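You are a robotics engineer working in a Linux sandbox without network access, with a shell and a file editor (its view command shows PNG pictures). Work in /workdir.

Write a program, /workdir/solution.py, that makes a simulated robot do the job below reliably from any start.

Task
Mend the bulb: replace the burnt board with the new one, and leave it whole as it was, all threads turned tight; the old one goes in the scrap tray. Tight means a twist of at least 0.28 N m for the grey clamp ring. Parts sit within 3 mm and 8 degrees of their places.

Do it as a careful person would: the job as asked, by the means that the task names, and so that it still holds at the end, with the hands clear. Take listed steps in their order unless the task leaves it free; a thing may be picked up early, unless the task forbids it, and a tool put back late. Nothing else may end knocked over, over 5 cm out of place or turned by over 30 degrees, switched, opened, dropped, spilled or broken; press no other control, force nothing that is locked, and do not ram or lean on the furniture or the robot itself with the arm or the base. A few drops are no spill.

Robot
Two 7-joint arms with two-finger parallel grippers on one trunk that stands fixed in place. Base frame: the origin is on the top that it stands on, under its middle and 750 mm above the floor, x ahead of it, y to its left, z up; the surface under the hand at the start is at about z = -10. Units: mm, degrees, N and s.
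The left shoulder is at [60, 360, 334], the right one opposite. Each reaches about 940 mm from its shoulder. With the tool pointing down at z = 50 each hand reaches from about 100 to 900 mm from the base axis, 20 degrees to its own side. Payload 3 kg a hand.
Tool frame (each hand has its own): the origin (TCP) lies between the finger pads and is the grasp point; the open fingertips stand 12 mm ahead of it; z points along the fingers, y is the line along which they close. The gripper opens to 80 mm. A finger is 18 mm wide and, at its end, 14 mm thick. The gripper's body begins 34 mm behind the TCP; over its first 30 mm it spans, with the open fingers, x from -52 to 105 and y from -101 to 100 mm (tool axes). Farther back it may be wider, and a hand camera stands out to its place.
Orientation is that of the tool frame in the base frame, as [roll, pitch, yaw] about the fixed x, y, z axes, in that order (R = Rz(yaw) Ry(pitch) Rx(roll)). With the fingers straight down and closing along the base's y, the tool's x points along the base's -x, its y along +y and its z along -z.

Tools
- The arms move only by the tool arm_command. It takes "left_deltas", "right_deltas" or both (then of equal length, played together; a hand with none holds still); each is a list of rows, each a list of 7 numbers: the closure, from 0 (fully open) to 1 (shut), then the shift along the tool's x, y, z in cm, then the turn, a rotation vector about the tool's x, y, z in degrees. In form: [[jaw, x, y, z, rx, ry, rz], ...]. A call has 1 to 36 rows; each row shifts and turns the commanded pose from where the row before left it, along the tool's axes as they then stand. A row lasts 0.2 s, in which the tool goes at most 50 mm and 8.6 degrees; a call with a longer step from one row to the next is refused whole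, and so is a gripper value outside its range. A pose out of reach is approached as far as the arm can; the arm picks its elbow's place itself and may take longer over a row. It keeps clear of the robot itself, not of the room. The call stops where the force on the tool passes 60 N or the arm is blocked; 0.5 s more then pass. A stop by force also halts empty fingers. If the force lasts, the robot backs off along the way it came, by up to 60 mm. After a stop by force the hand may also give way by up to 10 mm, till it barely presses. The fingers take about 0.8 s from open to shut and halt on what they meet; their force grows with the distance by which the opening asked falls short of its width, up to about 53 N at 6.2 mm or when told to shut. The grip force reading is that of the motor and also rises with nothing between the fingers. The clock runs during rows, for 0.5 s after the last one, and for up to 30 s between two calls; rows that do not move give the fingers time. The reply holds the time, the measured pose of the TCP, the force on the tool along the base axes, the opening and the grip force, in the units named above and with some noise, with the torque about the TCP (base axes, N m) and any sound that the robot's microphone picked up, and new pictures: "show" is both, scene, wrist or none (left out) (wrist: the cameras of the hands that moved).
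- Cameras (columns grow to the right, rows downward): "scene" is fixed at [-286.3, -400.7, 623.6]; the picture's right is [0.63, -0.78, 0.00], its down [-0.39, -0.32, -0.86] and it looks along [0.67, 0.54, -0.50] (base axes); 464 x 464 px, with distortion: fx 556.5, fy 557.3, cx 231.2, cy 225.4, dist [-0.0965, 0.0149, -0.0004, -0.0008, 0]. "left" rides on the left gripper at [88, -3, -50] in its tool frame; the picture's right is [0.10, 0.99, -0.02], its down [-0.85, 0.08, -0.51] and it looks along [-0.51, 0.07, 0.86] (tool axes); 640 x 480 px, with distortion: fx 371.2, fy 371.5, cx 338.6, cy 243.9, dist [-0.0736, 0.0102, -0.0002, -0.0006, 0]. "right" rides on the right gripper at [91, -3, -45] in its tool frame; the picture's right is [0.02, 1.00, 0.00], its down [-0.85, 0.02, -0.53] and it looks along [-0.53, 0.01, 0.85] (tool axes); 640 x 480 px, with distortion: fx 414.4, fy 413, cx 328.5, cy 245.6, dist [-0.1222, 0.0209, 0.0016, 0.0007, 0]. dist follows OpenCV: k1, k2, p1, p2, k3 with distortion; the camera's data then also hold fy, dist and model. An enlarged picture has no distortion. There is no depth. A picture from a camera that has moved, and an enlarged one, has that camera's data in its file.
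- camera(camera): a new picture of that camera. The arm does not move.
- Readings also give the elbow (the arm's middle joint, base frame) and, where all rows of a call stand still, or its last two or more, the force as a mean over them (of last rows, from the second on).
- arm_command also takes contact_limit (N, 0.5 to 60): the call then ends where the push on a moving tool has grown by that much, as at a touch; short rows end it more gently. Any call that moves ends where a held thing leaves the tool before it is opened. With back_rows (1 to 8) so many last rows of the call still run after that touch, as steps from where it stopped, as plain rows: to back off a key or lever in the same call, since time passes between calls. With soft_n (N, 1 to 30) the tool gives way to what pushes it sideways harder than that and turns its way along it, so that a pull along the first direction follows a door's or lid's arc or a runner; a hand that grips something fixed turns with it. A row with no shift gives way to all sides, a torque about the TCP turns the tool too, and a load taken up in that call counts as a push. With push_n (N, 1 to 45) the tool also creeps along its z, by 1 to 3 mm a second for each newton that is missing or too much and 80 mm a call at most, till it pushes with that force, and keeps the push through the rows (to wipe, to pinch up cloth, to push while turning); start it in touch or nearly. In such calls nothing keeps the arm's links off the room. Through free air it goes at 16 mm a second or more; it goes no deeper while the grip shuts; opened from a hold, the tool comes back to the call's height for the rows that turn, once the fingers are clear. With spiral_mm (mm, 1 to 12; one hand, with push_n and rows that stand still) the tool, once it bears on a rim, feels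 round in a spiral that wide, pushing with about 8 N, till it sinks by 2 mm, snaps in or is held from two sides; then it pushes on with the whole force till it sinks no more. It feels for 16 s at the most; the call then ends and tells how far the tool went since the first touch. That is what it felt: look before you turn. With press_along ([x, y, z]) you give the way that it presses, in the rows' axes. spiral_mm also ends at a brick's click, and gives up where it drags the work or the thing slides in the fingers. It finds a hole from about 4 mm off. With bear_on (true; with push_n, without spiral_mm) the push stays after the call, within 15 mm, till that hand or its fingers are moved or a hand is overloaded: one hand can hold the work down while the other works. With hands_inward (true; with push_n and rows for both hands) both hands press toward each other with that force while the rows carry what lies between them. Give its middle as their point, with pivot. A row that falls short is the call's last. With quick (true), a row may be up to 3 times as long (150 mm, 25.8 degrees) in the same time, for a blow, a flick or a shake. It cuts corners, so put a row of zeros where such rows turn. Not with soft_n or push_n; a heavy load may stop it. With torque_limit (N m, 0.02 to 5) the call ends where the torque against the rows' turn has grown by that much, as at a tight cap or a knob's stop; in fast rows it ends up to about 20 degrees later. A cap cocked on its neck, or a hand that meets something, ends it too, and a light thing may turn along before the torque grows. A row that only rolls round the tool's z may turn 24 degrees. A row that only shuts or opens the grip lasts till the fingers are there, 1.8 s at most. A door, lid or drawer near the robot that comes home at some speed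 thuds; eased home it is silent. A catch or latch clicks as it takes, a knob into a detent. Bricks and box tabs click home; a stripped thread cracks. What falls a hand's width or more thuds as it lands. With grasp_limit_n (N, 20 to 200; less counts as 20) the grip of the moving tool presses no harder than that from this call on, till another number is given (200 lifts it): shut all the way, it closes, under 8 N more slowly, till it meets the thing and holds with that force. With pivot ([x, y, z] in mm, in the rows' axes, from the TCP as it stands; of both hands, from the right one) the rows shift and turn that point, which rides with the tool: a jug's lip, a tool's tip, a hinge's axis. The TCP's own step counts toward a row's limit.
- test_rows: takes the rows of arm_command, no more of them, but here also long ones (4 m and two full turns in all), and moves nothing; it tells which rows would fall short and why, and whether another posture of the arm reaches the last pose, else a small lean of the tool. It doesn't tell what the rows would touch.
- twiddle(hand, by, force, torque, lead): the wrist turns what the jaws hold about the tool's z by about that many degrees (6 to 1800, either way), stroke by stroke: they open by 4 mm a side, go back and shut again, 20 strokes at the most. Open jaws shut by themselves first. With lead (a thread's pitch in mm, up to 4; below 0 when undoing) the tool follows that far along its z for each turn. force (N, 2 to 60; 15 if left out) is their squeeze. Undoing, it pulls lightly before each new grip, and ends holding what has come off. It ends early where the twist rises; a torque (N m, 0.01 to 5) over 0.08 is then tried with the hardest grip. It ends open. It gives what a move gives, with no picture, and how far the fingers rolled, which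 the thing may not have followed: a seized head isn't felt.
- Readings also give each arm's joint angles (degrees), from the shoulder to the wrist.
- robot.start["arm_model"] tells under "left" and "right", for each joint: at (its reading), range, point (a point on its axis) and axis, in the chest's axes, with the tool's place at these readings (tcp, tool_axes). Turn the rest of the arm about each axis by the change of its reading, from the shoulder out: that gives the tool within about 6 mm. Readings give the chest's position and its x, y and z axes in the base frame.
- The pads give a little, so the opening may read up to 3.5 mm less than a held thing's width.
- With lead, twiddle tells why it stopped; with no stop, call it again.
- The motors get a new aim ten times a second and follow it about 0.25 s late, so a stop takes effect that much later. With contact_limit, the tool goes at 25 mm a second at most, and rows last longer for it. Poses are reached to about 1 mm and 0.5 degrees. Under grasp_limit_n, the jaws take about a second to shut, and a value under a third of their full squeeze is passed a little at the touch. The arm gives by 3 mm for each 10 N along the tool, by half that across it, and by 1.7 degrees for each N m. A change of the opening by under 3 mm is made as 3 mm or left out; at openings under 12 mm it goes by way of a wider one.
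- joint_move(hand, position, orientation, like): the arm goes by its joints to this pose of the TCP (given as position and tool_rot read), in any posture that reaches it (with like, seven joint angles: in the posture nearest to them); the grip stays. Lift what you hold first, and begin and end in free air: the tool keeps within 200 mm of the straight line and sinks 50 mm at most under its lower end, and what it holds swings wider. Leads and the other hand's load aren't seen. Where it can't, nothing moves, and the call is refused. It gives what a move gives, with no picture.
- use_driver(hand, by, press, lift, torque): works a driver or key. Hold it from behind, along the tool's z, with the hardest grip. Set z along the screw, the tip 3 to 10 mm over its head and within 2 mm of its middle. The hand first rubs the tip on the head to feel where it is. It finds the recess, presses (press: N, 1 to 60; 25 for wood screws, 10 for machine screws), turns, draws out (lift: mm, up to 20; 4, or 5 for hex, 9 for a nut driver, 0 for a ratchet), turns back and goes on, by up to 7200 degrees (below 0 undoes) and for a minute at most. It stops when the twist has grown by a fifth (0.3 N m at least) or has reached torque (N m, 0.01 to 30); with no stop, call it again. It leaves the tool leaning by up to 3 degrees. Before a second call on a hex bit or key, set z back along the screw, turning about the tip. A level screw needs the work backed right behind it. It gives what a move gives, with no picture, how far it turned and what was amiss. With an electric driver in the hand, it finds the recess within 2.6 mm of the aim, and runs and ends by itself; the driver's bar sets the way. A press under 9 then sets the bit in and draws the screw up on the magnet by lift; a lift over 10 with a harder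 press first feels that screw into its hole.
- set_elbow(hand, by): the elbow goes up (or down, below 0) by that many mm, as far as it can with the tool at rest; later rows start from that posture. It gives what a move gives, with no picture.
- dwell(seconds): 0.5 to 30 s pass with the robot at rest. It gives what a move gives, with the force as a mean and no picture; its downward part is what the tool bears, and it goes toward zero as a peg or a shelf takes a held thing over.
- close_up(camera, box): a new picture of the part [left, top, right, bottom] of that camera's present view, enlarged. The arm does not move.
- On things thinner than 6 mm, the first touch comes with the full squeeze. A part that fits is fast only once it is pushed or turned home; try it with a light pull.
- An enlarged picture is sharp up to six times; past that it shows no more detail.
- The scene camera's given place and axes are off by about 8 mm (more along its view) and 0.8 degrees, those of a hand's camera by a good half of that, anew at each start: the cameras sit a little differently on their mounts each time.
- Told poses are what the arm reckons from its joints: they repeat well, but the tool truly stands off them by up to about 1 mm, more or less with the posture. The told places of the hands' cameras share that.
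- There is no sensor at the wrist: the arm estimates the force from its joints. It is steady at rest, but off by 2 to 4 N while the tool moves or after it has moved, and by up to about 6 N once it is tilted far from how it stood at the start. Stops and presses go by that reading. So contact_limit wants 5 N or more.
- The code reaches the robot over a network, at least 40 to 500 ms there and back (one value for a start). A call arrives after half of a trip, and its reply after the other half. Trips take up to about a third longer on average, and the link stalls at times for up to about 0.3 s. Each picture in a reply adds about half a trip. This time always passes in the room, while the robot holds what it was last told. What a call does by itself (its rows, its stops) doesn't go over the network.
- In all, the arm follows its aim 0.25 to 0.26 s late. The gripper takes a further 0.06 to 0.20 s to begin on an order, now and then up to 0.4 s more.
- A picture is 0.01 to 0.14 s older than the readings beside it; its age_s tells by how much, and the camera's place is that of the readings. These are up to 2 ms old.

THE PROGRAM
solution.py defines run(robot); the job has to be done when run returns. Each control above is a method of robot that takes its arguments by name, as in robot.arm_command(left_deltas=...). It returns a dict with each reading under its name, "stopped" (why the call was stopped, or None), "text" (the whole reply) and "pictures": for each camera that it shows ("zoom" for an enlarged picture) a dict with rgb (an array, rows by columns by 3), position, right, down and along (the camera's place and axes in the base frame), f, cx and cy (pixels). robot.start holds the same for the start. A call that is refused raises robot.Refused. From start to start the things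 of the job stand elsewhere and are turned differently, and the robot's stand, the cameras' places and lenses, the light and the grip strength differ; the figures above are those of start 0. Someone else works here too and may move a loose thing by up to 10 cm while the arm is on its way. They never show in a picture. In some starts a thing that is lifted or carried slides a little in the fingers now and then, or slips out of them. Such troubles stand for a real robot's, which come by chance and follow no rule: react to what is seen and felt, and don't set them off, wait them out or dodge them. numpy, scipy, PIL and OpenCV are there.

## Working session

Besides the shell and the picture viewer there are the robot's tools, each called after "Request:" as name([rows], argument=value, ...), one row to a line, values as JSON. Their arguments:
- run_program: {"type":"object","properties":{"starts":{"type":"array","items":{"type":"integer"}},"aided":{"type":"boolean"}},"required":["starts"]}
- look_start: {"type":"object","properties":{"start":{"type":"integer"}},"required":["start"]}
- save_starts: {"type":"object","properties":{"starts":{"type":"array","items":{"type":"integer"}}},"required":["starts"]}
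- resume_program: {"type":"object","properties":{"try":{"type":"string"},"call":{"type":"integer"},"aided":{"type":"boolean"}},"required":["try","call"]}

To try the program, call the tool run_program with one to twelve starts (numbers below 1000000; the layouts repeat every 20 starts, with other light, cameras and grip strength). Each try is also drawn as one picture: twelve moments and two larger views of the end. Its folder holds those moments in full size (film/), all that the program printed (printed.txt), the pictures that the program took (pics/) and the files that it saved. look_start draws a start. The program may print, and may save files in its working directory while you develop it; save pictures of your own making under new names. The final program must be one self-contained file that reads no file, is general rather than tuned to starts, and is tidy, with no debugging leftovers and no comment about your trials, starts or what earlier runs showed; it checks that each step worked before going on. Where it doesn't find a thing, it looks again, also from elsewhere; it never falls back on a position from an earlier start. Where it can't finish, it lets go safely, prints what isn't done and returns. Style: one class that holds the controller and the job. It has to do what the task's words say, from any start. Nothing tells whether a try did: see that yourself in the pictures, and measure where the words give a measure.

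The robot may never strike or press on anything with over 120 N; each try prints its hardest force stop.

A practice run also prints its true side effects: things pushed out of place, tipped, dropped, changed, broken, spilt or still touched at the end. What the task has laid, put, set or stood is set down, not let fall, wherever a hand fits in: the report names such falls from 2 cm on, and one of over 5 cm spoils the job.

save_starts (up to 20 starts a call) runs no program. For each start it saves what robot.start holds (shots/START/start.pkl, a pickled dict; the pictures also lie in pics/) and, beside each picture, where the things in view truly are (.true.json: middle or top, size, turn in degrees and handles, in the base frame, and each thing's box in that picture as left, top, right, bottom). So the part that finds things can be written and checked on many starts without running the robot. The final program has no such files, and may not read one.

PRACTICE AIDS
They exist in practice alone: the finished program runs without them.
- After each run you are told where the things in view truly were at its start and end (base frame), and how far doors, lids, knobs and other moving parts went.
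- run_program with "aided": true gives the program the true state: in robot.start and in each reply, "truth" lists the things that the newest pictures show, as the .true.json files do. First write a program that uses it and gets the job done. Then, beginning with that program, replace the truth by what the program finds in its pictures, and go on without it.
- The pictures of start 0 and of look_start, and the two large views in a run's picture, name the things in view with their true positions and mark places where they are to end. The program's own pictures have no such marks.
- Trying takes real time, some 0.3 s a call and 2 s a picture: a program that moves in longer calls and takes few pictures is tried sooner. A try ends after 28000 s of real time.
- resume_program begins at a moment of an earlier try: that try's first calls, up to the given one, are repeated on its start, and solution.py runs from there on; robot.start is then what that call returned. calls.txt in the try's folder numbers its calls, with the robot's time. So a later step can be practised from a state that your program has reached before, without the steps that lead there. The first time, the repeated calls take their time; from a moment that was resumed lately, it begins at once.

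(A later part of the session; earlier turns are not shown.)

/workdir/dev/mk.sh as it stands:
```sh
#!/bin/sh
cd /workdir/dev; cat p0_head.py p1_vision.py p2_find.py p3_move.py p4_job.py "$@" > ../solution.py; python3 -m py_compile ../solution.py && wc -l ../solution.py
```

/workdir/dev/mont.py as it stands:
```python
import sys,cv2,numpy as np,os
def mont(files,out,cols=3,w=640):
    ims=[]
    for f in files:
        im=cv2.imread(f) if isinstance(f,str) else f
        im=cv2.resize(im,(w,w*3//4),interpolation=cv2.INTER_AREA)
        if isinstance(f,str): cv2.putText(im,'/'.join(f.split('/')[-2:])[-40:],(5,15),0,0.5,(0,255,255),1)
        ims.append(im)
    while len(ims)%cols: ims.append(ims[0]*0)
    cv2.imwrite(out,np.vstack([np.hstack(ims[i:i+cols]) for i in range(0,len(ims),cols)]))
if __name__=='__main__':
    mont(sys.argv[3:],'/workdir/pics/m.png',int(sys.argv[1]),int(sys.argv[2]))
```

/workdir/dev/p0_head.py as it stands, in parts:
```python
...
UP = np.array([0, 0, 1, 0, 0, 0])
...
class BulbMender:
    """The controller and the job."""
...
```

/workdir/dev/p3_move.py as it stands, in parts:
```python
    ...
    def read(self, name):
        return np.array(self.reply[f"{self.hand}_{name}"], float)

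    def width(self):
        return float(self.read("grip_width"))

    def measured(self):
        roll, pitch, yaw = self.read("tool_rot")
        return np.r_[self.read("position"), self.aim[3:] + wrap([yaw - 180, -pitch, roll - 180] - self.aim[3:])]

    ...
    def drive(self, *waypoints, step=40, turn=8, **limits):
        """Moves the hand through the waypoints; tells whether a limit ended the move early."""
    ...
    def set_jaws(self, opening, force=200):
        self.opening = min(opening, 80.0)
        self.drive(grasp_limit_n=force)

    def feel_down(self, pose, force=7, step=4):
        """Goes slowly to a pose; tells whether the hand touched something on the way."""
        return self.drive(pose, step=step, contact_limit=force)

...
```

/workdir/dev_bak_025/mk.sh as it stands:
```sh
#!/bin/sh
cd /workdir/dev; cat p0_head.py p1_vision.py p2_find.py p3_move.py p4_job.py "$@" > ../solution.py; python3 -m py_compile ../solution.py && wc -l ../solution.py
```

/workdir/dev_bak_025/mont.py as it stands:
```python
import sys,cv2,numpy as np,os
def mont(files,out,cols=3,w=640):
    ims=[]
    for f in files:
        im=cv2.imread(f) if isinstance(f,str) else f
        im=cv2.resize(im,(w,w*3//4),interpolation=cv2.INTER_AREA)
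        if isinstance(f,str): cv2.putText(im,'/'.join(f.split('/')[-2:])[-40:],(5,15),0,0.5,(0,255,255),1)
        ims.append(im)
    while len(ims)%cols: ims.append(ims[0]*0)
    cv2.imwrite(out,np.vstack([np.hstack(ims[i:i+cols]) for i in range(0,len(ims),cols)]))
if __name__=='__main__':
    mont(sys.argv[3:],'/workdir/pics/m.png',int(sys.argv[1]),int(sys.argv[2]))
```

Request:
run_program(starts=[48,49,50,51,52,53,54,55])

```text
start 48: the program ran to its end; ended at 546 s after 321 calls; force stops 0; side effects: none; picture: runs/031_start48/film.png
truly, at the start (base frame, mm): new board middle [275.0, 36.0, 7.0], turned 122.0 degrees; white bulb dome middle [327.0, 232.0, 108.0], turned -87.0 degrees; scrap tray top [407.0, 61.0, 0.0], turned -86.0 degrees; frosted plastic cup middle [234.0, 422.0, 59.0], turned 71.0 degrees; leaflet middle [577.0, 221.0, 135.0], turned -88.0 degrees
truly, at the end (base frame, mm): white bulb dome middle [327.0, 232.0, 108.0], turned -88.0 degrees; burnt board middle [404.0, 63.0, 11.0], turned -87.0 degrees; scrap tray top [407.0, 62.0, 0.0], turned -86.0 degrees; scrap tray middle [407.0, 62.0, 8.0], turned -86.0 degrees; leaflet middle [577.0, 221.0, 135.0], turned -88.0 degrees
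The bulb is mended and the burnt board is in the scrap tray.

start 49: the program ran to its end; ended at 563 s after 293 calls; force stops 0; side effects: none; picture: runs/031_start49/film.png
truly, at the start (base frame, mm): new board middle [342.0, -104.0, 3.0], turned 141.0 degrees; white bulb dome middle [323.0, 32.0, 101.0], turned -95.0 degrees; scrap tray top [313.0, -275.0, -4.0], turned -88.0 degrees; leaflet middle [554.0, 118.0, 121.0], turned -83.0 degrees; spray bottle middle [571.0, -379.0, 127.0], turned -40.0 degrees; scrap tray middle [313.0, -275.0, 3.0], turned -88.0 degrees
truly, at the end (base frame, mm): white bulb dome middle [323.0, 32.0, 101.0], turned -96.0 degrees; burnt board middle [319.0, -272.0, 7.0], turned -96.0 degrees; scrap tray top [314.0, -274.0, -4.0], turned -88.0 degrees; leaflet middle [554.0, 118.0, 121.0], turned -83.0 degrees
The bulb is mended and the burnt board is in the scrap tray.

start 50: the program ran to its end; ended at 628 s after 403 calls; force stops 0; side effects: none; picture: runs/031_start50/film.png
truly, at the start (base frame, mm): new board middle [307.0, 162.0, 11.0], turned -83.0 degrees; white bulb dome middle [342.0, 273.0, 112.0], turned -84.0 degrees; spray bottle middle [539.0, 60.0, 134.0], turned 14.0 degrees; leaflet middle [519.0, 391.0, 123.0], turned -74.0 degrees; frosted plastic cup middle [513.0, -218.0, 62.0], turned -19.0 degrees; scrap tray middle [370.0, -30.0, 12.0], turned -70.0 degrees
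truly, at the end (base frame, mm): white bulb dome middle [342.0, 273.0, 112.0], turned -84.0 degrees; burnt board middle [371.0, -30.0, 15.0], turned -84.0 degrees; scrap tray top [370.0, -30.0, 3.0], turned -70.0 degrees; spray bottle middle [539.0, 60.0, 134.0], turned 14.0 degrees; scrap tray middle [370.0, -30.0, 12.0], turned -70.0 degrees; frosted plastic cup middle [513.0, -218.0, 62.0], turned -19.0 degrees
The bulb is mended and the burnt board is in the scrap tray.

start 51: the program ran to its end; ended at 530 s after 293 calls; force stops 0; side effects: none; picture: runs/031_start51/film.png
truly, at the start (base frame, mm): new board middle [358.0, -70.0, 3.0], turned 74.0 degrees; white bulb dome middle [292.0, 78.0, 96.0], turned -87.0 degrees; scrap tray top [182.0, -15.0, -3.0], turned -130.0 degrees; leaflet middle [568.0, -22.0, 124.0], turned -85.0 degrees
truly, at the end (base frame, mm): white bulb dome middle [292.0, 78.0, 96.0], turned -88.0 degrees; leaflet middle [568.0, -22.0, 124.0], turned -85.0 degrees; scrap tray middle [182.0, -15.0, 5.0], turned -130.0 degrees
The bulb is mended and the burnt board is in the scrap tray.

start 52: the program ran to its end; ended at 609 s after 324 calls; force stops 0; side effects: none; picture: runs/031_start52/film.png
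truly, at the start (base frame, mm): new board middle [215.0, 12.0, 7.0], turned 19.0 degrees; white bulb dome middle [201.0, 126.0, 96.0], turned -85.0 degrees; scrap tray top [168.0, -100.0, 1.0], turned 43.0 degrees; leaflet middle [415.0, 111.0, 121.0], turned -91.0 degrees; scrap tray middle [168.0, -100.0, 8.0], turned 43.0 degrees
truly, at the end (base frame, mm): white bulb dome middle [201.0, 126.0, 96.0], turned -84.0 degrees; burnt board middle [169.0, -94.0, 11.0], turned -19.0 degrees; scrap tray top [168.0, -99.0, 1.0], turned 43.0 degrees; leaflet middle [415.0, 111.0, 121.0], turned -91.0 degrees; scrap tray middle [168.0, -99.0, 8.0], turned 43.0 degrees
Mishap: the burnt board is not seen in the scrap tray
The bulb is mended and the burnt board is in the scrap tray.

start 53: the program ran to its end; ended at 598 s after 319 calls; force stops 0; side effects: none; picture: runs/031_start53/film.png
truly, at the start (base frame, mm): new board middle [136.0, 31.0, 8.0], turned 91.0 degrees; white bulb dome middle [279.0, 129.0, 100.0], turned -88.0 degrees; scrap tray top [290.0, -54.0, 2.0], turned 162.0 degrees; leaflet middle [446.0, 241.0, 121.0], turned -88.0 degrees
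truly, at the end (base frame, mm): white bulb dome middle [279.0, 129.0, 100.0], turned -89.0 degrees; burnt board middle [290.0, -56.0, 12.0], turned -69.0 degrees; scrap tray top [290.0, -54.0, 2.0], turned 162.0 degrees; scrap tray middle [290.0, -54.0, 11.0], turned 162.0 degrees; leaflet middle [446.0, 241.0, 121.0], turned -88.0 degrees
The bulb is mended and the burnt board is in the scrap tray.

start 54: the program ran to its end; ended at 450 s after 284 calls; force stops 0; side effects: none; picture: runs/031_start54/film.png
truly, at the start (base frame, mm): new board middle [257.0, -37.0, 2.0], turned 28.0 degrees; white bulb dome middle [234.0, 158.0, 93.0], turned -92.0 degrees; scrap tray top [121.0, -10.0, -4.0], turned -166.0 degrees; leaflet middle [485.0, 121.0, 118.0], turned -89.0 degrees
truly, at the end (base frame, mm): white bulb dome middle [234.0, 158.0, 93.0], turned -93.0 degrees; burnt board middle [121.0, -11.0, 6.0], turned 38.0 degrees; scrap tray top [121.0, -10.0, -4.0], turned -166.0 degrees; leaflet middle [485.0, 121.0, 118.0], turned -89.0 degrees; scrap tray middle [121.0, -10.0, 4.0], turned -166.0 degrees
The bulb is mended and the burnt board is in the scrap tray.

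start 55: the program ran to its end; ended at 516 s after 322 calls; force stops 0; side effects: none; picture: runs/031_start55/film.png
truly, at the start (base frame, mm): new board middle [185.0, 50.0, 2.0], turned -121.0 degrees; white bulb dome middle [314.0, 143.0, 102.0], turned -86.0 degrees; scrap tray top [405.0, 21.0, -6.0], turned -96.0 degrees; spray bottle middle [588.0, -208.0, 125.0], turned 151.0 degrees; leaflet middle [575.0, 181.0, 124.0], turned -87.0 degrees; copper armature middle [358.0, 289.0, 46.0], turned 149.0 degrees
truly, at the end (base frame, mm): white bulb dome middle [314.0, 143.0, 102.0], turned -86.0 degrees; burnt board middle [395.0, 23.0, 5.0], turned -99.0 degrees; scrap tray top [405.0, 21.0, -6.0], turned -96.0 degrees; scrap tray middle [405.0, 21.0, 2.0], turned -96.0 degrees; leaflet middle [575.0, 181.0, 124.0], turned -87.0 degrees; copper armature middle [358.0, 289.0, 46.0], turned 149.0 degrees; spray bottle middle [588.0, -208.0, 125.0], turned 151.0 degrees
Mishap: the clamp ring does not sit square on the bulb
The bulb is mended and the burnt board is in the scrap tray.
```

```bash
cd /workdir/runs && ls 031_start55 031_start55/pics | head -80; sed -n 1,5p 031_start55/calls.txt | cut -c1-300; wc 031_start55/calls.txt
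```

```text
031_start55:
calls.txt
film
film.png
pics
printed.txt
solution.py

031_start55/pics:
000_left.json
000_left.png
000_right.json
000_right.png
000_scene.json
000_scene.png
008_right.json
008_right.png
012_right.json
012_right.png
015_right.json
015_right.png
018_right.json
018_right.png
022_right.json
022_right.png
025_right.json
025_right.png
029_right.json
029_right.png
032_right.json
032_right.png
035_right.json
035_right.png
039_right.json
039_right.png
042_right.json
042_right.png
047_right.json
047_right.png
052_right.json
052_right.png
055_right.json
055_right.png
059_right.json
059_right.png
064_right.json
064_right.png
068_right.json
068_right.png
073_zoom.json
073_zoom.png
090_zoom.json
090_zoom.png
093_zoom.json
093_zoom.png
098_zoom.json
098_zoom.png
145_zoom.json
145_zoom.png
149_zoom.json
149_zoom.png
160_right.json
160_right.png
166_zoom.json
166_zoom.png
167_right.json
167_right.png
170_zoom.json
170_zoom.png
174_zoom.json
174_zoom.png
177_zoom.json
177_zoom.png
181_right.json
181_right.png
182_zoom.json
182_zoom.png
189_zoom.json
189_zoom.png
198_zoom.json
1 1.0 s arm_command
2 3.6 s arm_command
3 5.3 s joint_move
4 6.3 s arm_command
5 6.4 s test_rows
 322 1288 7242 031_start55/calls.txt
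```

View /workdir/runs/031_start55/film.png

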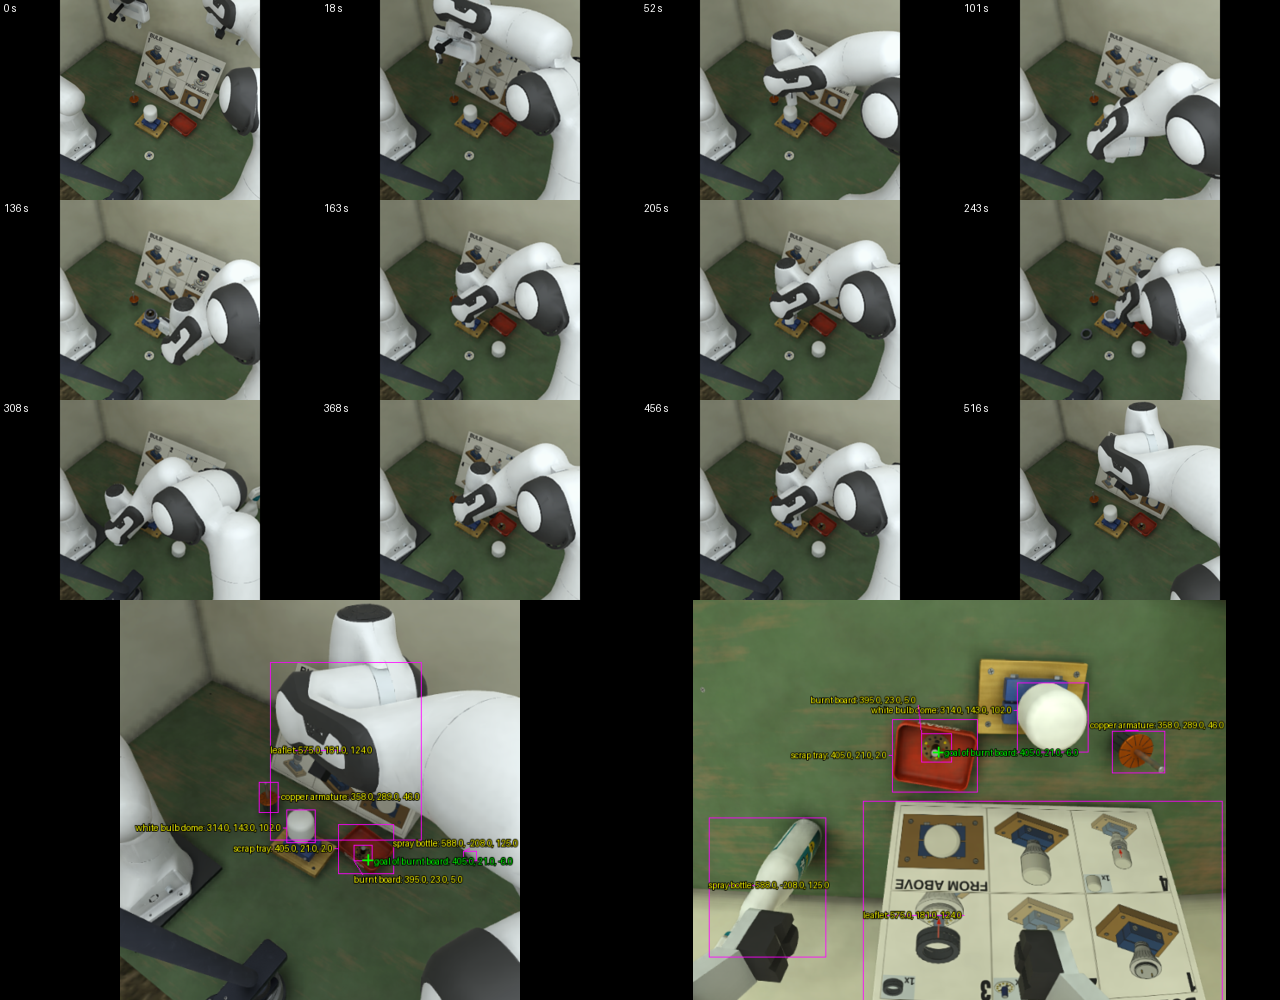

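```bash
cd /workdir/runs && ls 031_start55/pics/*.png | sed 's/.*\///' | tr '\n' ' '; echo; ls 031_start52/pics/*.png | sed 's/.*\///' | tr '\n' ' '; cat ../dev/util.py
```

```text
000_left.png 000_right.png 000_scene.png 008_right.png 012_right.png 015_right.png 018_right.png 022_right.png 025_right.png 029_right.png 032_right.png 035_right.png 039_right.png 042_right.png 047_right.png 052_right.png 055_right.png 059_right.png 064_right.png 068_right.png 073_zoom.png 090_zoom.png 093_zoom.png 098_zoom.png 145_zoom.png 149_zoom.png 160_right.png 166_zoom.png 167_right.png 170_zoom.png 174_zoom.png 177_zoom.png 181_right.png 182_zoom.png 189_zoom.png 198_zoom.png 204_zoom.png 210_zoom.png 218_zoom.png 225_zoom.png 230_right.png 233_right.png 236_right.png 240_right.png 243_right.png 246_right.png 250_zoom.png 259_zoom.png 265_zoom.png 321_zoom.png 326_zoom.png 335_zoom.png 341_zoom.png 357_zoom.png 
000_left.png 000_right.png 000_scene.png 008_right.png 012_right.png 015_right.png 019_right.png 022_right.png 026_right.png 029_right.png 033_right.png 036_right.png 040_right.png 043_right.png 048_right.png 052_right.png 055_right.png 061_right.png 064_right.png 069_right.png 074_zoom.png 091_zoom.png 094_zoom.png 098_zoom.png 149_zoom.png 154_zoom.png 164_right.png 171_zoom.png 176_right.png 179_right.png 183_right.png 188_right.png 191_right.png 196_right.png 199_zoom.png 203_zoom.png 206_zoom.png 210_right.png 211_zoom.png 216_zoom.png 225_zoom.png 232_zoom.png 239_zoom.png 249_zoom.png 256_zoom.png 322_zoom.png 328_zoom.png 337_zoom.png 343_zoom.png 363_zoom.png import pickle,glob,numpy as np,cv2,sys,os
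sys.path.insert(0,'/workdir/dev')
from mont import mont
np.set_printoptions(precision=2,suppress=True,linewidth=200)
def load(pat):
    o=[]
    for f in sorted(glob.glob('/workdir/runs/'+pat+'.pkl')):
        p=pickle.load(open(f,'rb')); p['name']='/'.join(f.split('/')[-2:])[:-4]; o.append(p)
    return o
def show(ps,cols=5,w=384):
    ims=[]
    for p in ps:
        im=cv2.resize(np.ascontiguousarray(p['rgb'][:,:,::-1]),(w,w*3//4),interpolation=cv2.INTER_AREA); cv2.putText(im,p.get('name',''),(3,12),0,0.42,(0,255,255),1); ims.append(im)
    mont(ims,'/workdir/pics/m.png',cols,w)
if __name__=='__main__':
    show(sum([load(a) for a in sys.argv[3:]],[]),int(sys.argv[1]),int(sys.argv[2]))
```

```bash
cd /workdir/dev && cat > pm.py <<'E'
import sys,cv2,glob,numpy as np
from mont import mont
ims=[]
for pat in sys.argv[3:]:
    for f in sorted(glob.glob('/workdir/runs/'+pat+'.png')):
        w=int(sys.argv[2]); im=cv2.resize(cv2.imread(f),(w,w*3//4),interpolation=cv2.INTER_AREA); cv2.putText(im,f.split('/')[3][4:]+' '+f.split('/')[-1][:-4],(3,12),0,0.42,(0,255,255),1); ims.append(im)
mont(ims,'/workdir/pics/m.png',int(sys.argv[1]),int(sys.argv[2]))
E
python3 pm.py 4 360 '031_start55/pics/21[08]*' '031_start55/pics/225*' '031_start55/pics/24[036]*' '031_start55/pics/25[09]*' '031_start55/pics/265*' '031_start52/pics/164*' '031_start52/pics/171*' '031_start52/pics/188*'
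```

```text
(no output)
```

View /workdir/pics/m.png

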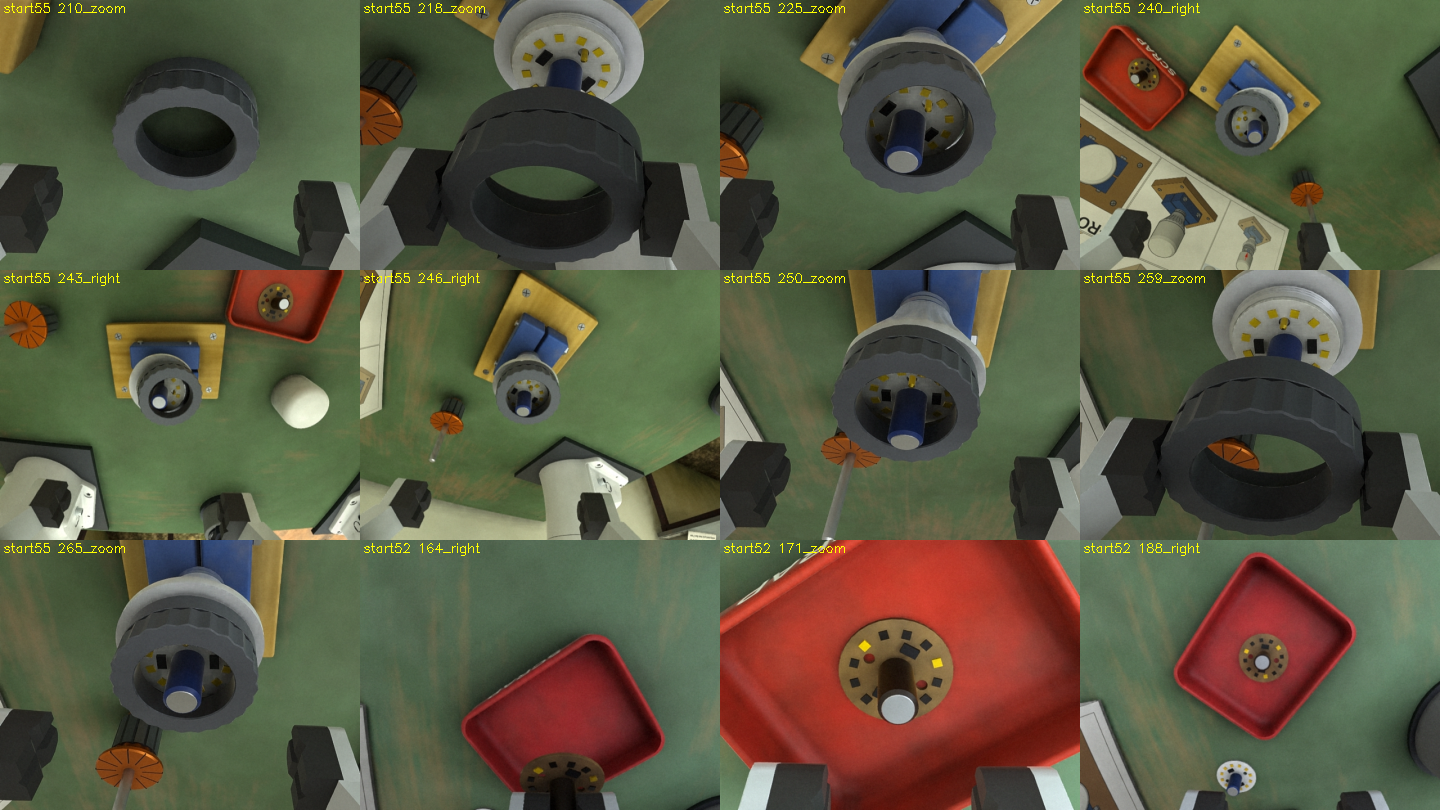

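```bash
cd /workdir/runs && for d in 028_start1005 026_start4[0-4] 026_start4[67] 026_start1[34]; do echo == $d; grep -m1 -A2 "STEP measure_pins" $d/log.txt >/dev/null; grep BULB $d/log.txt | tail -1 | cut -c1-170; awk '/STEP fit_ring/{f=1} f&&/HELD/{g=1} g{print} g&&/CONFIRM/{exit}' $d/log.txt | sed -E 's/ q \[[^]]*\]//; s/ was .* world/ world/' | cut -c1-210; done
```

```text
== 028_start1005
BULB [314.   73.6  75.2] ax[ 0.   0.  57.3] yaw0.0 size 0.962 table -3.8 seat [314.1  73.1  80.6] ax[ 0.   0.  57.3] yaw93.7 mount [-3.  -4.7 -0.9] 
HELD 41 clamp ring True [-0.1  0.5 16.3] ax[ -0.4   0.2 -57.3] yaw-60.0 world [313.9  72.7 120.8] ax[-0.1 -0.3 57.3] yaw0.1 sup 0.98 TRUE [314.0, 74.0] [121.0, 137.0] tilt0 yaw-86.0
   #218 t350.2 n2 [314.1, 72.8, 137.1] [-179.9, 0.6, -59.9] F [-0.1, 0.4, 1.1] Mz 0.11 w 47.9 41.0 head pan, tilt: [-6.1, 62.7]
   #219 t352.2 n7 [314.3, 73.4, 107.0] [-179.9, 0.6, -59.9] F [0.6, -0.6, 0.6] Mz -0.03 w 47.9 40.9 contact9 head pan, tilt: [-6.1, 62.7]
   #220 t354.5 n16 [313.9, 73.7, 97.4] [-179.9, 0.6, -59.9] F [0.3, -0.6, 1.5] Mz 0.05 w 47.9 41.2 contact6 head pan, tilt: [-6.1, 62.7] stopped in row 8 (right hand): the force on the tool changed by as much a
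LOWER 2.7
   #221 t355.5 n1 [313.9, 73.7, 97.4] [-179.9, 0.6, -59.9] F [0.4, -0.6, 1.2] Mz 0.05 w 68.0 0.2 grasp_l200 head pan, tilt: [-6.1, 62.7]
   #222 t356.9 n4 [313.9, 73.3, 127.3] [-180.0, 0.6, -59.9] F [0.0, 0.1, 0.0] Mz -0.1 w 68.0 0.1 head pan, tilt: [-6.1, 62.7]
CONFIRM 42 clamp ring None was [313.3  73.7  78.3] sup 0.40 TRUE [391.0, 147.0] [-4.0, 32.0] tilt163 yaw169.0
== 026_start40
BULB [347.6  76.5  75.4] ax[ 0.   0.  57.3] yaw0.0 size 1.028 table -9.7 seat [347.5  76.2  81.1] ax[ 0.  -0.  57.3] yaw-89.2 mount [ 1.8 -0.1 -5.1] 
HELD 36 clamp ring True [-0.4  0.1 15.8] ax[ -0.2   0.1 -57.3] yaw-130.2 world [347.4  76.5 120.8] ax[-0.3  0.1 57.3] yaw-9.7 sup 0.96 TRUE [348.0, 77.0] [120.0, 138.0] tilt0 yaw-37.0
   #286 t552.4 n2 [347.1, 75.9, 136.3] [-179.9, 0.4, -139.9] F [-1.5, 1.4, 0.6] Mz -0.05 w 50.6 48.9
   #287 t554.9 n8 [347.4, 76.2, 105.9] [-179.9, 0.4, -139.9] F [-1.4, 3.0, -0.3] Mz 0.14 w 50.6 48.9 contact9
   #288 t557.7 n16 [347.2, 75.7, 95.7] [-179.9, 0.3, -139.9] F [-2.7, 1.5, 0.4] Mz -0.03 w 50.6 49.2 contact6 stopped in row 9 (right hand): the force on the tool changed by as much as was asked; the commanded 
LOWER 1.4
   #289 t559.2 n1 [347.5, 75.9, 96.0] [-179.9, 0.3, -139.9] F [-1.3, 2.0, 0.6] Mz -0.08 w 70.6 0.1 grasp_l200
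   #290 t560.9 n4 [346.9, 75.8, 127.4] [-179.9, 0.3, -139.9] F [0.1, 1.4, -0.9] Mz -0.21 w 70.6 0.0
CONFIRM 37 clamp ring [347.   76.1  78.9] ax[ 0.   0.1 57.3] yaw-9.7 was [347.5  76.   78.4] sup 0.93 TRUE [348.0, 76.0] [78.0, 96.0] tilt0 yaw-37.0
== 026_start41
BULB [280.3 245.8  78. ] ax[ 0.   0.  57.3] yaw0.0 size 0.983 table -2.5 seat [280.5 245.5  83.5] ax[ 0.  -0.  57.3] yaw-85.9 mount [4.2 0.3 4.5] 
HELD 36 clamp ring True [ 0.2  0.1 16.4] ax[  0.3   0.  -57.3] yaw-70.1 world [280.7 245.9 122.6] ax[ 0.1 -0.1 57.3] yaw10.1 sup 0.98 TRUE [281.0, 245.0] [121.0, 138.0] tilt0 yaw47.0
   #194 t304.9 n2 [280.5, 246.0, 139.3] [179.8, -0.1, -60.0] F [-2.3, 0.9, -0.9] Mz 0.07 w 48.5 52.9
   #195 t306.9 n7 [280.0, 246.3, 110.1] [179.9, -0.1, -60.0] F [-0.7, -1.9, -0.2] Mz 0.19 w 48.5 52.8 contact9
   #196 t309.1 n16 [280.5, 246.1, 99.9] [179.9, -0.4, -60.1] F [-0.8, -0.9, -1.2] Mz 0.15 w 48.5 52.8 contact6 stopped in row 8 (right hand): the force on the tool changed by as much as was asked; the commanded
LOWER 2.4
   #197 t310.1 n1 [280.5, 246.1, 99.9] [179.9, -0.4, -60.1] F [-0.7, -1.1, -1.0] Mz 0.15 w 68.5 0.1 grasp_l200
   #198 t311.4 n4 [280.6, 246.2, 130.0] [179.9, -0.4, -60.1] F [-1.9, 0.5, -1.6] Mz 0.1 w 68.5 0.0
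CONFIRM 37 clamp ring [280.7 245.5  81.8] ax[ 0.1 -0.1 57.3] yaw10.0 was [280.6 245.8  81. ] sup 0.93 TRUE [281.0, 245.0] [81.0, 97.0] tilt0 yaw47.0
== 026_start42
BULB [373.2 116.3  80.4] ax[ 0.   0.  57.3] yaw0.0 size 0.987 table -0.4 seat [372.9 116.3  85.9] ax[ 0.   0.  57.3] yaw92.4 mount [ 1.  -1.9  4.2] 
HELD 36 clamp ring True [ 0.4  0.3 16.3] ax[  0.6   0.1 -57.3] yaw-150.6 world [373.4 116.2 125.8] ax[-0.6 -0.1 57.3] yaw-9.1 sup 1.00 TRUE [374.0, 116.0] [125.0, 142.0] tilt0 yaw-14.0
   #249 t392.0 n2 [373.7, 116.0, 142.8] [-179.8, -0.5, -160.2] F [1.6, 0.4, 0.2] Mz 0.02 w 48.8 53.3
   #250 t394.3 n8 [373.9, 115.8, 112.2] [-179.7, -0.5, -160.2] F [2.0, -0.4, -0.8] Mz 0.01 w 48.8 53.5 contact9
   #251 t396.8 n16 [372.9, 115.7, 100.8] [179.9, -0.7, -160.2] F [0.9, -0.2, -0.9] Mz -0.03 w 48.8 53.8 contact6 stopped in row 10 (right hand): the force on the tool changed by as much as was asked; the comman
LOWER 1.0
   #252 t397.8 n1 [373.3, 116.4, 100.5] [179.9, -0.7, -160.2] F [0.9, -0.7, -0.5] Mz -0.12 w 68.6 0.1 grasp_l200
   #253 t399.2 n4 [373.9, 116.1, 130.8] [179.9, -0.7, -160.2] F [0.6, -0.9, -1.7] Mz 0.04 w 68.6 0.1
CONFIRM 37 clamp ring [372.4 116.   84.3] ax[ 0.  -0.  57.3] yaw-9.6 was [372.3 115.8  83.4] sup 0.94 TRUE [373.0, 116.0] [83.0, 100.0] tilt0 yaw-15.0
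== 026_start43
BULB [341.6 142.   75.1] ax[ 0.   0.  57.3] yaw0.0 size 0.930 table -1.4 seat [342.  142.   80.3] ax[ 0.  -0.  57.3] yaw-95.7 mount [-1.7 -1.1 -2.7] 
HELD 36 clamp ring True [-0.   0.2 16.3] ax[  0.2   0.1 -57.3] yaw-49.7 world [341.4 142.1 120.4] ax[ 0.1 -0.3 57.3] yaw-0.2 sup 0.99 TRUE [341.0, 143.0] [119.0, 135.0] tilt0 yaw-95.0
   #192 t364.8 n2 [342.1, 141.8, 136.1] [-180.0, 0.1, -49.9] F [-1.3, -1.9, 1.9] Mz -0.11 w 46.3 62.8
   #193 t367.1 n7 [342.0, 141.8, 106.8] [-180.0, 0.1, -49.9] F [1.0, -2.4, 0.9] Mz 0.12 w 46.3 62.9 contact9
   #194 t370.0 n16 [342.5, 141.5, 94.1] [-180.0, 0.2, -49.9] F [-0.9, -0.7, 2.0] Mz -0.04 w 46.3 62.7 contact6 stopped in row 10 (right hand): the force on the tool changed by as much as was asked; the commande
LOWER -0.3
   #195 t371.5 n1 [341.7, 142.5, 94.3] [180.0, -0.3, -49.9] F [-0.2, -0.9, 0.0] Mz 0.0 w 66.2 0.1 grasp_l200
   #196 t373.2 n4 [341.9, 141.9, 123.8] [180.0, -0.3, -50.0] F [-0.2, -0.8, -0.9] Mz -0.38 w 66.2 0.0
CONFIRM 37 clamp ring [342.5 141.2  78.5] ax[ 0.   0.  57.3] yaw-0.2 was [342.3 141.4  78.1] sup 0.95 TRUE [342.0, 142.0] [77.0, 93.0] tilt0 yaw-95.0
== 026_start44
BULB [213.4 137.7  82.3] ax[ 0.   0.  57.3] yaw0.0 size 1.011 table -0.9 seat [213.4 137.7  88. ] ax[ 0.   0.  57.3] yaw86.6 mount [ 1.2 -4.1  3.3] 
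HELD 36 clamp ring True [ 0.2  0.1 16.2] ax[ -0.5   0.1 -57.3] yaw-40.2 world [213.5 138.  127.9] ax[-0.5  0.1 57.3] yaw0.1 sup 0.92 TRUE [213.0, 138.0] [128.0, 145.0] tilt0 yaw-92.0
   #190 t300.9 n2 [213.5, 138.1, 144.1] [-180.0, 0.5, -39.7] F [-1.1, -0.7, -0.6] Mz 0.01 w 50.2 40.5
   #191 t303.1 n8 [213.6, 138.3, 114.6] [-180.0, 0.5, -39.7] F [0.4, -1.3, -0.9] Mz -0.03 w 50.2 40.2 contact9
   #192 t305.7 n16 [213.5, 137.8, 101.4] [-180.0, 0.5, -39.7] F [-1.0, 0.3, 0.0] Mz 0.13 w 49.8 39.2 contact6 stopped in row 10 (right hand): the force on the tool changed by as much as was asked; the commanded
LOWER -0.1
   #193 t307.2 n1 [213.6, 137.9, 101.4] [-180.0, 0.5, -39.7] F [-0.7, 0.4, 0.0] Mz 0.12 w 69.9 0.0 grasp_l200
   #194 t308.6 n4 [212.7, 137.9, 132.0] [-180.0, 0.5, -39.7] F [0.6, 0.0, -0.2] Mz -0.06 w 69.9 0.1
CONFIRM 37 clamp ring [213.7 137.3  85.3] ax[-0.   0.2 57.3] yaw0.5 was [213.5 137.7  85.3] sup 0.92 TRUE [214.0, 138.0] [85.0, 102.0] tilt0 yaw-94.0
== 026_start46
BULB [373.6 156.6  83.2] ax[ 0.   0.  57.3] yaw0.0 size 1.058 table -3.7 seat [373.6 156.9  89.2] ax[ 0.  -0.  57.3] yaw-95.6 mount [-0.3 -3.1 -4.7] 
HELD 60 clamp ring True [-0.8  0.3 15.9] ax[  0.1  -0.1 -57.3] yaw-10.3 world [373.6 156.5 127.6] ax[-0.3 -0.1 57.3] yaw-19.8 sup 0.98 TRUE [373.0, 157.0] [126.0, 145.0] tilt0 yaw-124.0
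   #295 t587.1 n2 [374.1, 156.3, 143.5] [179.8, 0.0, -30.0] F [-1.1, 1.7, 1.1] Mz 0.04 w 52.5 64.8
   #296 t589.4 n7 [374.3, 156.4, 114.4] [179.8, -0.1, -30.0] F [-1.0, 1.7, 2.4] Mz 0.06 w 52.5 64.8 contact9
   #297 t592.1 n16 [375.1, 155.8, 102.8] [-180.0, 0.1, -30.0] F [1.1, 2.8, 0.2] Mz -0.05 w 52.5 64.4 contact6 stopped in row 9 (right hand): the force on the tool changed by as much as was asked; the commanded 
LOWER 0.7
   #298 t593.3 n1 [374.5, 156.6, 102.8] [-180.0, 0.1, -30.0] F [1.4, 2.5, -0.4] Mz -0.02 w 72.6 0.1 grasp_l200
   #299 t595.0 n4 [374.5, 156.5, 134.0] [-180.0, 0.1, -30.0] F [0.3, 3.0, -1.5] Mz -0.12 w 72.6 0.0
CONFIRM 61 clamp ring [374.2 156.   86.5] ax[ 0.2  0.1 57.3] yaw-19.7 was [374.2 155.9  86.2] sup 0.91 TRUE [374.0, 157.0] [85.0, 103.0] tilt0 yaw-124.0
== 026_start47
BULB [363.9  65.6  78.6] ax[ 0.   0.  57.3] yaw0.0 size 1.054 table -8.2 seat [363.9  65.3  84.5] ax[ 0.  -0.  57.3] yaw-91.2 mount [ 1.7 -3.2 -2.5] 
HELD 43 clamp ring True [-0.4  0.4 16.7] ax[  0.2   0.  -57.3] yaw-60.2 world [363.4  65.  122.9] ax[-0.  -0.2 57.3] yaw-0.0 sup 0.99 TRUE [364.0, 66.0] [122.0, 140.0] tilt0 yaw-89.0
   #212 t331.0 n2 [363.9, 65.9, 139.7] [-179.9, 0.0, -60.2] F [-0.5, 1.0, -1.5] Mz 0.13 w 52.0 65.1
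   #213 t333.0 n7 [364.3, 65.4, 110.3] [-179.9, 0.0, -60.2] F [1.0, 1.3, 0.5] Mz 0.08 w 52.0 65.1 contact9
   #214 t335.4 n16 [363.9, 65.6, 101.1] [179.9, -0.1, -60.2] F [-2.6, -0.8, -0.4] Mz 0.11 w 52.0 62.8 contact6 stopped in row 9 (right hand): the force on the tool changed by as much as was asked; the commanded
LOWER 2.7
   #215 t336.3 n1 [364.3, 65.6, 101.2] [180.0, -0.2, -59.8] F [-0.8, 0.0, 0.5] Mz 0.14 w 71.7 0.0 grasp_l200
   #216 t337.7 n4 [364.1, 65.3, 132.4] [180.0, -0.2, -59.8] F [0.3, 0.8, -1.1] Mz 0.19 w 71.7 0.1
CONFIRM 44 clamp ring [363.7  64.7  82.9] ax[-0.3 -0.3 57.3] yaw-0.0 was [363.3  65.7  81.6] sup 0.92 TRUE [364.0, 65.0] [82.0, 100.0] tilt0 yaw-91.0
== 026_start13
BULB [279.7 128.8  77.8] ax[ 0.   0.  57.3] yaw0.0 size 0.968 table -2.1 seat [280.  128.4  83.2] ax[ 0.  -0.  57.3] yaw-88.2 mount [ 7.1  0.9 -6.8] 
HELD 36 clamp ring True [-1.7  0.3 15.5] ax[  4.7   0.2 -57.1] yaw-129.9 world [278.5 128.4 122.6] ax[-0.   0.1 57.3] yaw-0.0 sup 0.98 TRUE [279.0, 129.0] [121.0, 138.0] tilt0 yaw93.0
   #254 t476.3 n2 [278.5, 128.0, 138.2] [179.9, -4.8, -130.0] F [-0.2, -1.3, -1.3] Mz -0.06 w 48.0 58.6
   #255 t478.8 n8 [279.6, 128.1, 107.8] [179.9, -4.8, -130.1] F [0.8, -0.4, 0.0] Mz -0.05 w 48.0 58.6 contact9
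   #256 t481.6 n16 [279.3, 127.8, 97.9] [179.9, -4.9, -130.1] F [0.6, 0.2, 0.2] Mz 0.05 w 48.0 58.8 contact6 stopped in row 10 (right hand): the force on the tool changed by as much as was asked; the commanded 
LOWER 1.4
   #257 t483.1 n1 [279.3, 127.8, 97.8] [179.9, -4.9, -130.1] F [0.6, -0.3, -0.1] Mz 0.04 w 68.2 0.1 grasp_l200
   #258 t484.9 n4 [278.7, 128.2, 128.0] [179.9, -4.9, -130.1] F [0.4, 0.1, -1.2] Mz -0.13 w 68.2 0.2
CONFIRM 37 clamp ring [279.3 128.5  81.8] ax[ 0.   0.  57.3] yaw-0.1 was [279.3 128.3  80.8] sup 0.90 TRUE [279.0, 129.0] [81.0, 97.0] tilt0 yaw93.0
== 026_start14
BULB [233.3 158.2  70.2] ax[ 0.   0.  57.3] yaw0.0 size 0.953 table -8.1 seat [233.5 158.1  75.5] ax[ 0.   0.  57.3] yaw87.7 mount [ 3.5 -3.1 16.4] 
HELD 36 clamp ring True [ 0.8  0.3 15.3] ax[ -0.2  -0.1 -57.3] yaw-40.1 world [232.3 157.9 114.7] ax[-0.  -0.2 57.3] yaw-0.1 sup 1.00 TRUE [232.0, 159.0] [114.0, 131.0] tilt0 yaw-93.0
   #191 t327.6 n2 [231.8, 158.4, 130.2] [-179.9, 0.3, -40.2] F [-0.2, 0.6, 0.5] Mz -0.15 w 47.1 37.9
   #192 t329.7 n7 [232.8, 158.2, 100.2] [-179.9, 0.3, -40.2] F [1.0, -1.1, -0.3] Mz -0.07 w 47.1 38.1 contact9
   #193 t332.3 n16 [233.1, 158.4, 88.3] [-179.9, 0.3, -40.2] F [1.5, -1.2, 2.3] Mz 0.01 w 47.1 37.9 contact6 stopped in row 10 (right hand): the force on the tool changed by as much as was asked; the commanded 
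LOWER -0.2
   #194 t333.4 n1 [232.6, 158.5, 88.2] [-179.9, 0.3, -39.7] F [1.3, 0.5, 0.6] Mz 0.02 w 67.0 0.1 grasp_l200
   #195 t335.0 n4 [232.6, 158.0, 118.9] [-179.9, 0.3, -39.7] F [1.0, -0.4, -3.1] Mz 0.03 w 67.0 0.0
CONFIRM 37 clamp ring [233.8 157.6  73.2] ax[ 0.   0.  57.3] yaw-0.1 was [233.5 157.7  73.2] sup 0.94 TRUE [234.0, 158.0] [73.0, 89.0] tilt0 yaw-93.0
```

```bash
cd /workdir/runs && for d in 029_start1005 030_start1005; do echo == $d; ls $d; cat $d/printed.txt | cut -c1-300; tail -12 $d/solution.py; done; grep -n "#21[5-9]\|#22[0-2]" 028_start1005/log.txt | cut -c1-420
```

```text
== 029_start1005
a.png
calls.txt
film
film.png
pics
printed.txt
solution.py
Traceback (most recent call last):
  File "solution.py", line 1434, in run
    show('a')
    ~~~~^^^^^
  File "solution.py", line 1433, in show
    print(tag,r['clock'],r['right_position'],r['right_contact_force'],r['right_grip_width'],[(t['centre'],t['foot_top_z'],t['tilt']) for t in r['truth'] if 'ring' in t['name']])
              ~^^^^^^^^^
KeyError: 'clock'

def run(robot):
    BulbMender(robot).mend()


def run(robot):
    def show(tag):
        r=robot.camera(camera='right'); cv2.imwrite(tag+'.png',r['pictures']['right']['rgb'][:,:,::-1])
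        print(tag,r['clock'],r['right_position'],r['right_contact_force'],r['right_grip_width'],[(t['centre'],t['foot_top_z'],t['tilt']) for t in r['truth'] if 'ring' in t['name']])
    show('a')
    robot.arm_command(right_deltas=[[1-67.9/80,0,0,0,0,0,0]],grasp_limit_n=200); show('b')
    robot.arm_command(right_deltas=[[1-67.9/80,0,0,-1,0,0,0]]*3+[[1-67.9/80,0,0,0,0,0,0]]); show('c')
== 030_start1005
a.png
b.png
c.png
calls.txt
film
film.png
pics
printed.txt
solution.py
a [313.8, 73.9, 97.6] [0.3, -0.6, 1.5] 47.9 [([313.0, 76.0, 90.0], [81.0, 98.0], 0)]
b [313.8, 73.9, 97.6] [0.4, -0.6, 1.2] 68.0 [([459.0, 59.0, 5.0], [-3.0, 13.0], 180)]
c [314.0, 72.8, 127.1] [0.4, -0.1, 1.5] 68.0 [([459.0, 59.0, 5.0], [-3.0, 13.0], 180)]

def run(robot):
    BulbMender(robot).mend()


def run(robot):
    def show(tag,r):
        c=robot.camera(camera='right'); cv2.imwrite(tag+'.png',np.ascontiguousarray(c['pictures']['right']['rgb'][:,:,::-1]))
        print(tag,r.get('right_position'),r.get('right_contact_force'),r.get('right_grip_width'),[(t['centre'],t['foot_top_z'],t['tilt']) for t in c.get('truth') or [] if 'ring' in t['name']])
    show('a',robot.start)
    show('b',robot.arm_command(right_deltas=[[1-67.9/80,0,0,0,0,0,0]],grasp_limit_n=200))
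    show('c',robot.arm_command(right_deltas=[[1-67.9/80,0,0,-1,0,0,0]]*3+[[1-67.9/80,0,0,0,0,0,0]]))
206:   #216 t348.5 n10 [314.5, 72.7, 137.1] [-179.9, 0.6, -59.9] F [-0.2, 0.5, 1.1] Mz 0.11 w 47.9 40.7 q [-73, -16, 134, 136, 22, 33, -76] head pan, tilt: [-6.1, 62.7]
209:   #218 t350.2 n2 [314.1, 72.8, 137.1] [-179.9, 0.6, -59.9] F [-0.1, 0.4, 1.1] Mz 0.11 w 47.9 41.0 q [-73, -16, 134, 136, 22, 33, -76] head pan, tilt: [-6.1, 62.7]
210:   #219 t352.2 n7 [314.3, 73.4, 107.0] [-179.9, 0.6, -59.9] F [0.6, -0.6, 0.6] Mz -0.03 w 47.9 40.9 q [-76, -21, 138, 135, 29, 30, -81] contact9 head pan, tilt: [-6.1, 62.7]
211:   #220 t354.5 n16 [313.9, 73.7, 97.4] [-179.9, 0.6, -59.9] F [0.3, -0.6, 1.5] Mz 0.05 w 47.9 41.2 q [-77, -22, 140, 135, 30, 29, -82] contact6 head pan, tilt: [-6.1, 62.7] stopped in row 8 (right hand): the force on the tool changed by as much as was asked; the commanded pose now lies on the row's line, as far along as the tool got
213:   #221 t355.5 n1 [313.9, 73.7, 97.4] [-179.9, 0.6, -59.9] F [0.4, -0.6, 1.2] Mz 0.05 w 68.0 0.2 q [-77, -22, 140, 135, 31, 29, -82] grasp_l200 head pan, tilt: [-6.1, 62.7]
214:   #222 t356.9 n4 [313.9, 73.3, 127.3] [-180.0, 0.6, -59.9] F [0.0, 0.1, 0.0] Mz -0.1 w 68.0 0.1 q [-73, -18, 134, 136, 25, 32, -78] head pan, tilt: [-6.1, 62.7]
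```

```bash
cd /workdir/dev && cat > probe.py <<'E'


def run(robot):
    np.set_printoptions(precision=1, suppress=True, linewidth=200)
    m=BulbMender(robot); m.opening=0; m.aim=np.array([314.3,73.3,106.8,-59.9,-0.5,0]); m.aim=m.measured()
    def tr():
        c=robot.camera(camera='right')
        return [(t['centre'][:2],t['foot_top_z'][0],t['tilt']) for t in c.get('truth') or [] if 'ring' in t['name']]
    base=m.aim.copy()
    for d in [(0,0),(0,-1),(0,-2),(0,-3),(0,-4),(0,1),(0,2),(1,-1),(2,-1),(3,-1),(-1,-1),(-2,-1),(0,0)]:
        p=base+np.r_[d,0,0,0,0]
        m.drive(p)
        m.feel_down(p-22*UP,6,1.5)
        print(d,m.measured()[:3],m.read('contact_force'),m.width(),tr())
        m.drive(p,step=3)
E
./mk.sh probe.py
```

```text
1442 ../solution.py
```

Request:
resume_program(try="028_start1005", call=219, aided=true)

```text
start 1005: the program ran to its end; ended at 418 s after 52 calls; force stops 0; side effects: bulb ring is still touched; picture: runs/032_start1005/film.png
truly, at the start (base frame, mm): new board middle [271.0, -130.0, 7.0], turned -104.0 degrees; white bulb dome middle [314.0, 74.0, 99.0], turned -86.0 degrees; scrap tray top [387.0, -35.0, 1.0], turned 45.0 degrees; leaflet middle [581.0, 108.0, 125.0], turned -86.0 degrees
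truly, at the end (base frame, mm): new board middle [315.0, 74.0, 91.0], turned -86.0 degrees; grey clamp ring middle [314.0, 75.0, 98.0], turned -92.0 degrees; white bulb dome middle [284.0, 247.0, 25.0], turned 30.0 degrees; scrap tray middle [387.0, -35.0, 9.0], turned 45.0 degrees; leaflet middle [581.0, 108.0, 125.0], turned -86.0 degrees
(0, 0) [313.8  73.9  97.3] [ 0.8 -1.3  1.6] 47.9 [([313.0, 76.0], 81.0, 0)]
(0, -1) [314.4  72.9  96.2] [ 0.2 -0.2  1.7] 47.9 [([314.0, 74.0], 80.0, 0)]
(0, -2) [314.6  72.2  95.2] [ 0.2 -0.6  0.6] 47.9 [([314.0, 74.0], 78.0, 0)]
(0, -3) [314.3  70.4  97.8] [ 0.7 -1.1  0.5] 47.9 [([314.0, 72.0], 81.0, 1)]
(0, -4) [314.   69.3  97.9] [ 0.8 -1.1  1.3] 47.9 [([313.0, 71.0], 80.0, 3)]
(0, 1) [314.7  75.5  99.5] [0.3 0.1 1.3] 47.9 [([314.0, 77.0], 82.0, 0)]
(0, 2) [314.   76.   99.2] [-0.1  0.4  0. ] 47.9 [([313.0, 78.0], 82.0, 0)]
(1, -1) [314.8  72.8  96.8] [-3.  -3.  -0.3] 47.6 [([314.0, 74.0], 80.0, 0)]
(2, -1) [316.1  72.5  98.5] [1.5 0.3 0.8] 47.6 [([316.0, 74.0], 81.0, 0)]
(3, -1) [317.3  72.9  99.5] [-0.3 -0.1 -0.4] 47.6 [([317.0, 74.0], 82.0, 0)]
(-1, -1) [314.2  72.7  95.7] [ 3.2 -1.6  1.4] 47.6 [([314.0, 74.0], 78.0, 0)]
(-2, -1) [312.3  73.3  99.9] [ 0.4 -0.7  0.1] 47.6 [([312.0, 74.0], 83.0, 0)]
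(0, 0) [314.4  72.7  95.8] [-1.4 -1.9  1.8] 47.6 [([314.0, 74.0], 78.0, 0)]
```

```bash
cd /workdir/dev && cat > probe.py <<'E'


def run(robot):
    np.set_printoptions(precision=1, suppress=True, linewidth=200)
    m=BulbMender(robot); m.opening=0; m.aim=np.array([314.3,73.3,106.8,-59.9,-0.5,0]); m.aim=m.measured()
    def tr():
        c=robot.camera(camera='right')
        return [(t['centre'][:2],t['foot_top_z'][0],t['tilt']) for t in c.get('truth') or [] if 'ring' in t['name']]
    base=m.aim.copy()
    known=('clock','left_','right_','chest','pictures','right joints','left joints','head')
    for d in [(0,0),(0,-1.5),(0,-4),(0,2),(3,-1),(-2,-1),(0,0)]:
        p=base+np.r_[d,0,0,0,0]
        m.drive(p)
        m.feel_down(p-22*UP,6,1.5)
        print(d,m.measured()[:3],m.read('contact_force'),m.width(),tr()); t=m.reply['clock']
        m.reply=robot.arm_command(right_deltas=[[1,0,0,0,0,0,0]]*3,push_n=10,spiral_mm=4); m.aim=m.measured()
        print('   ->',m.measured(),m.read('contact_force'),m.width(),tr(),'%.1fs'%(m.reply['clock']-t),m.reply['stopped'],[t[:260] for t in m.reply['text'].split('\n') if not t.startswith(known)])
        last=m.aim.copy()
        m.drive(m.aim+10*UP,step=3); print('   up',m.measured()[:3]-m.aim[:3],tr())
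    m.feel_down(last-3*UP,6,1.5); m.set_jaws(68); print('open',m.measured()[:3],tr())
E
./mk.sh probe.py
```

```text
1447 ../solution.py
```

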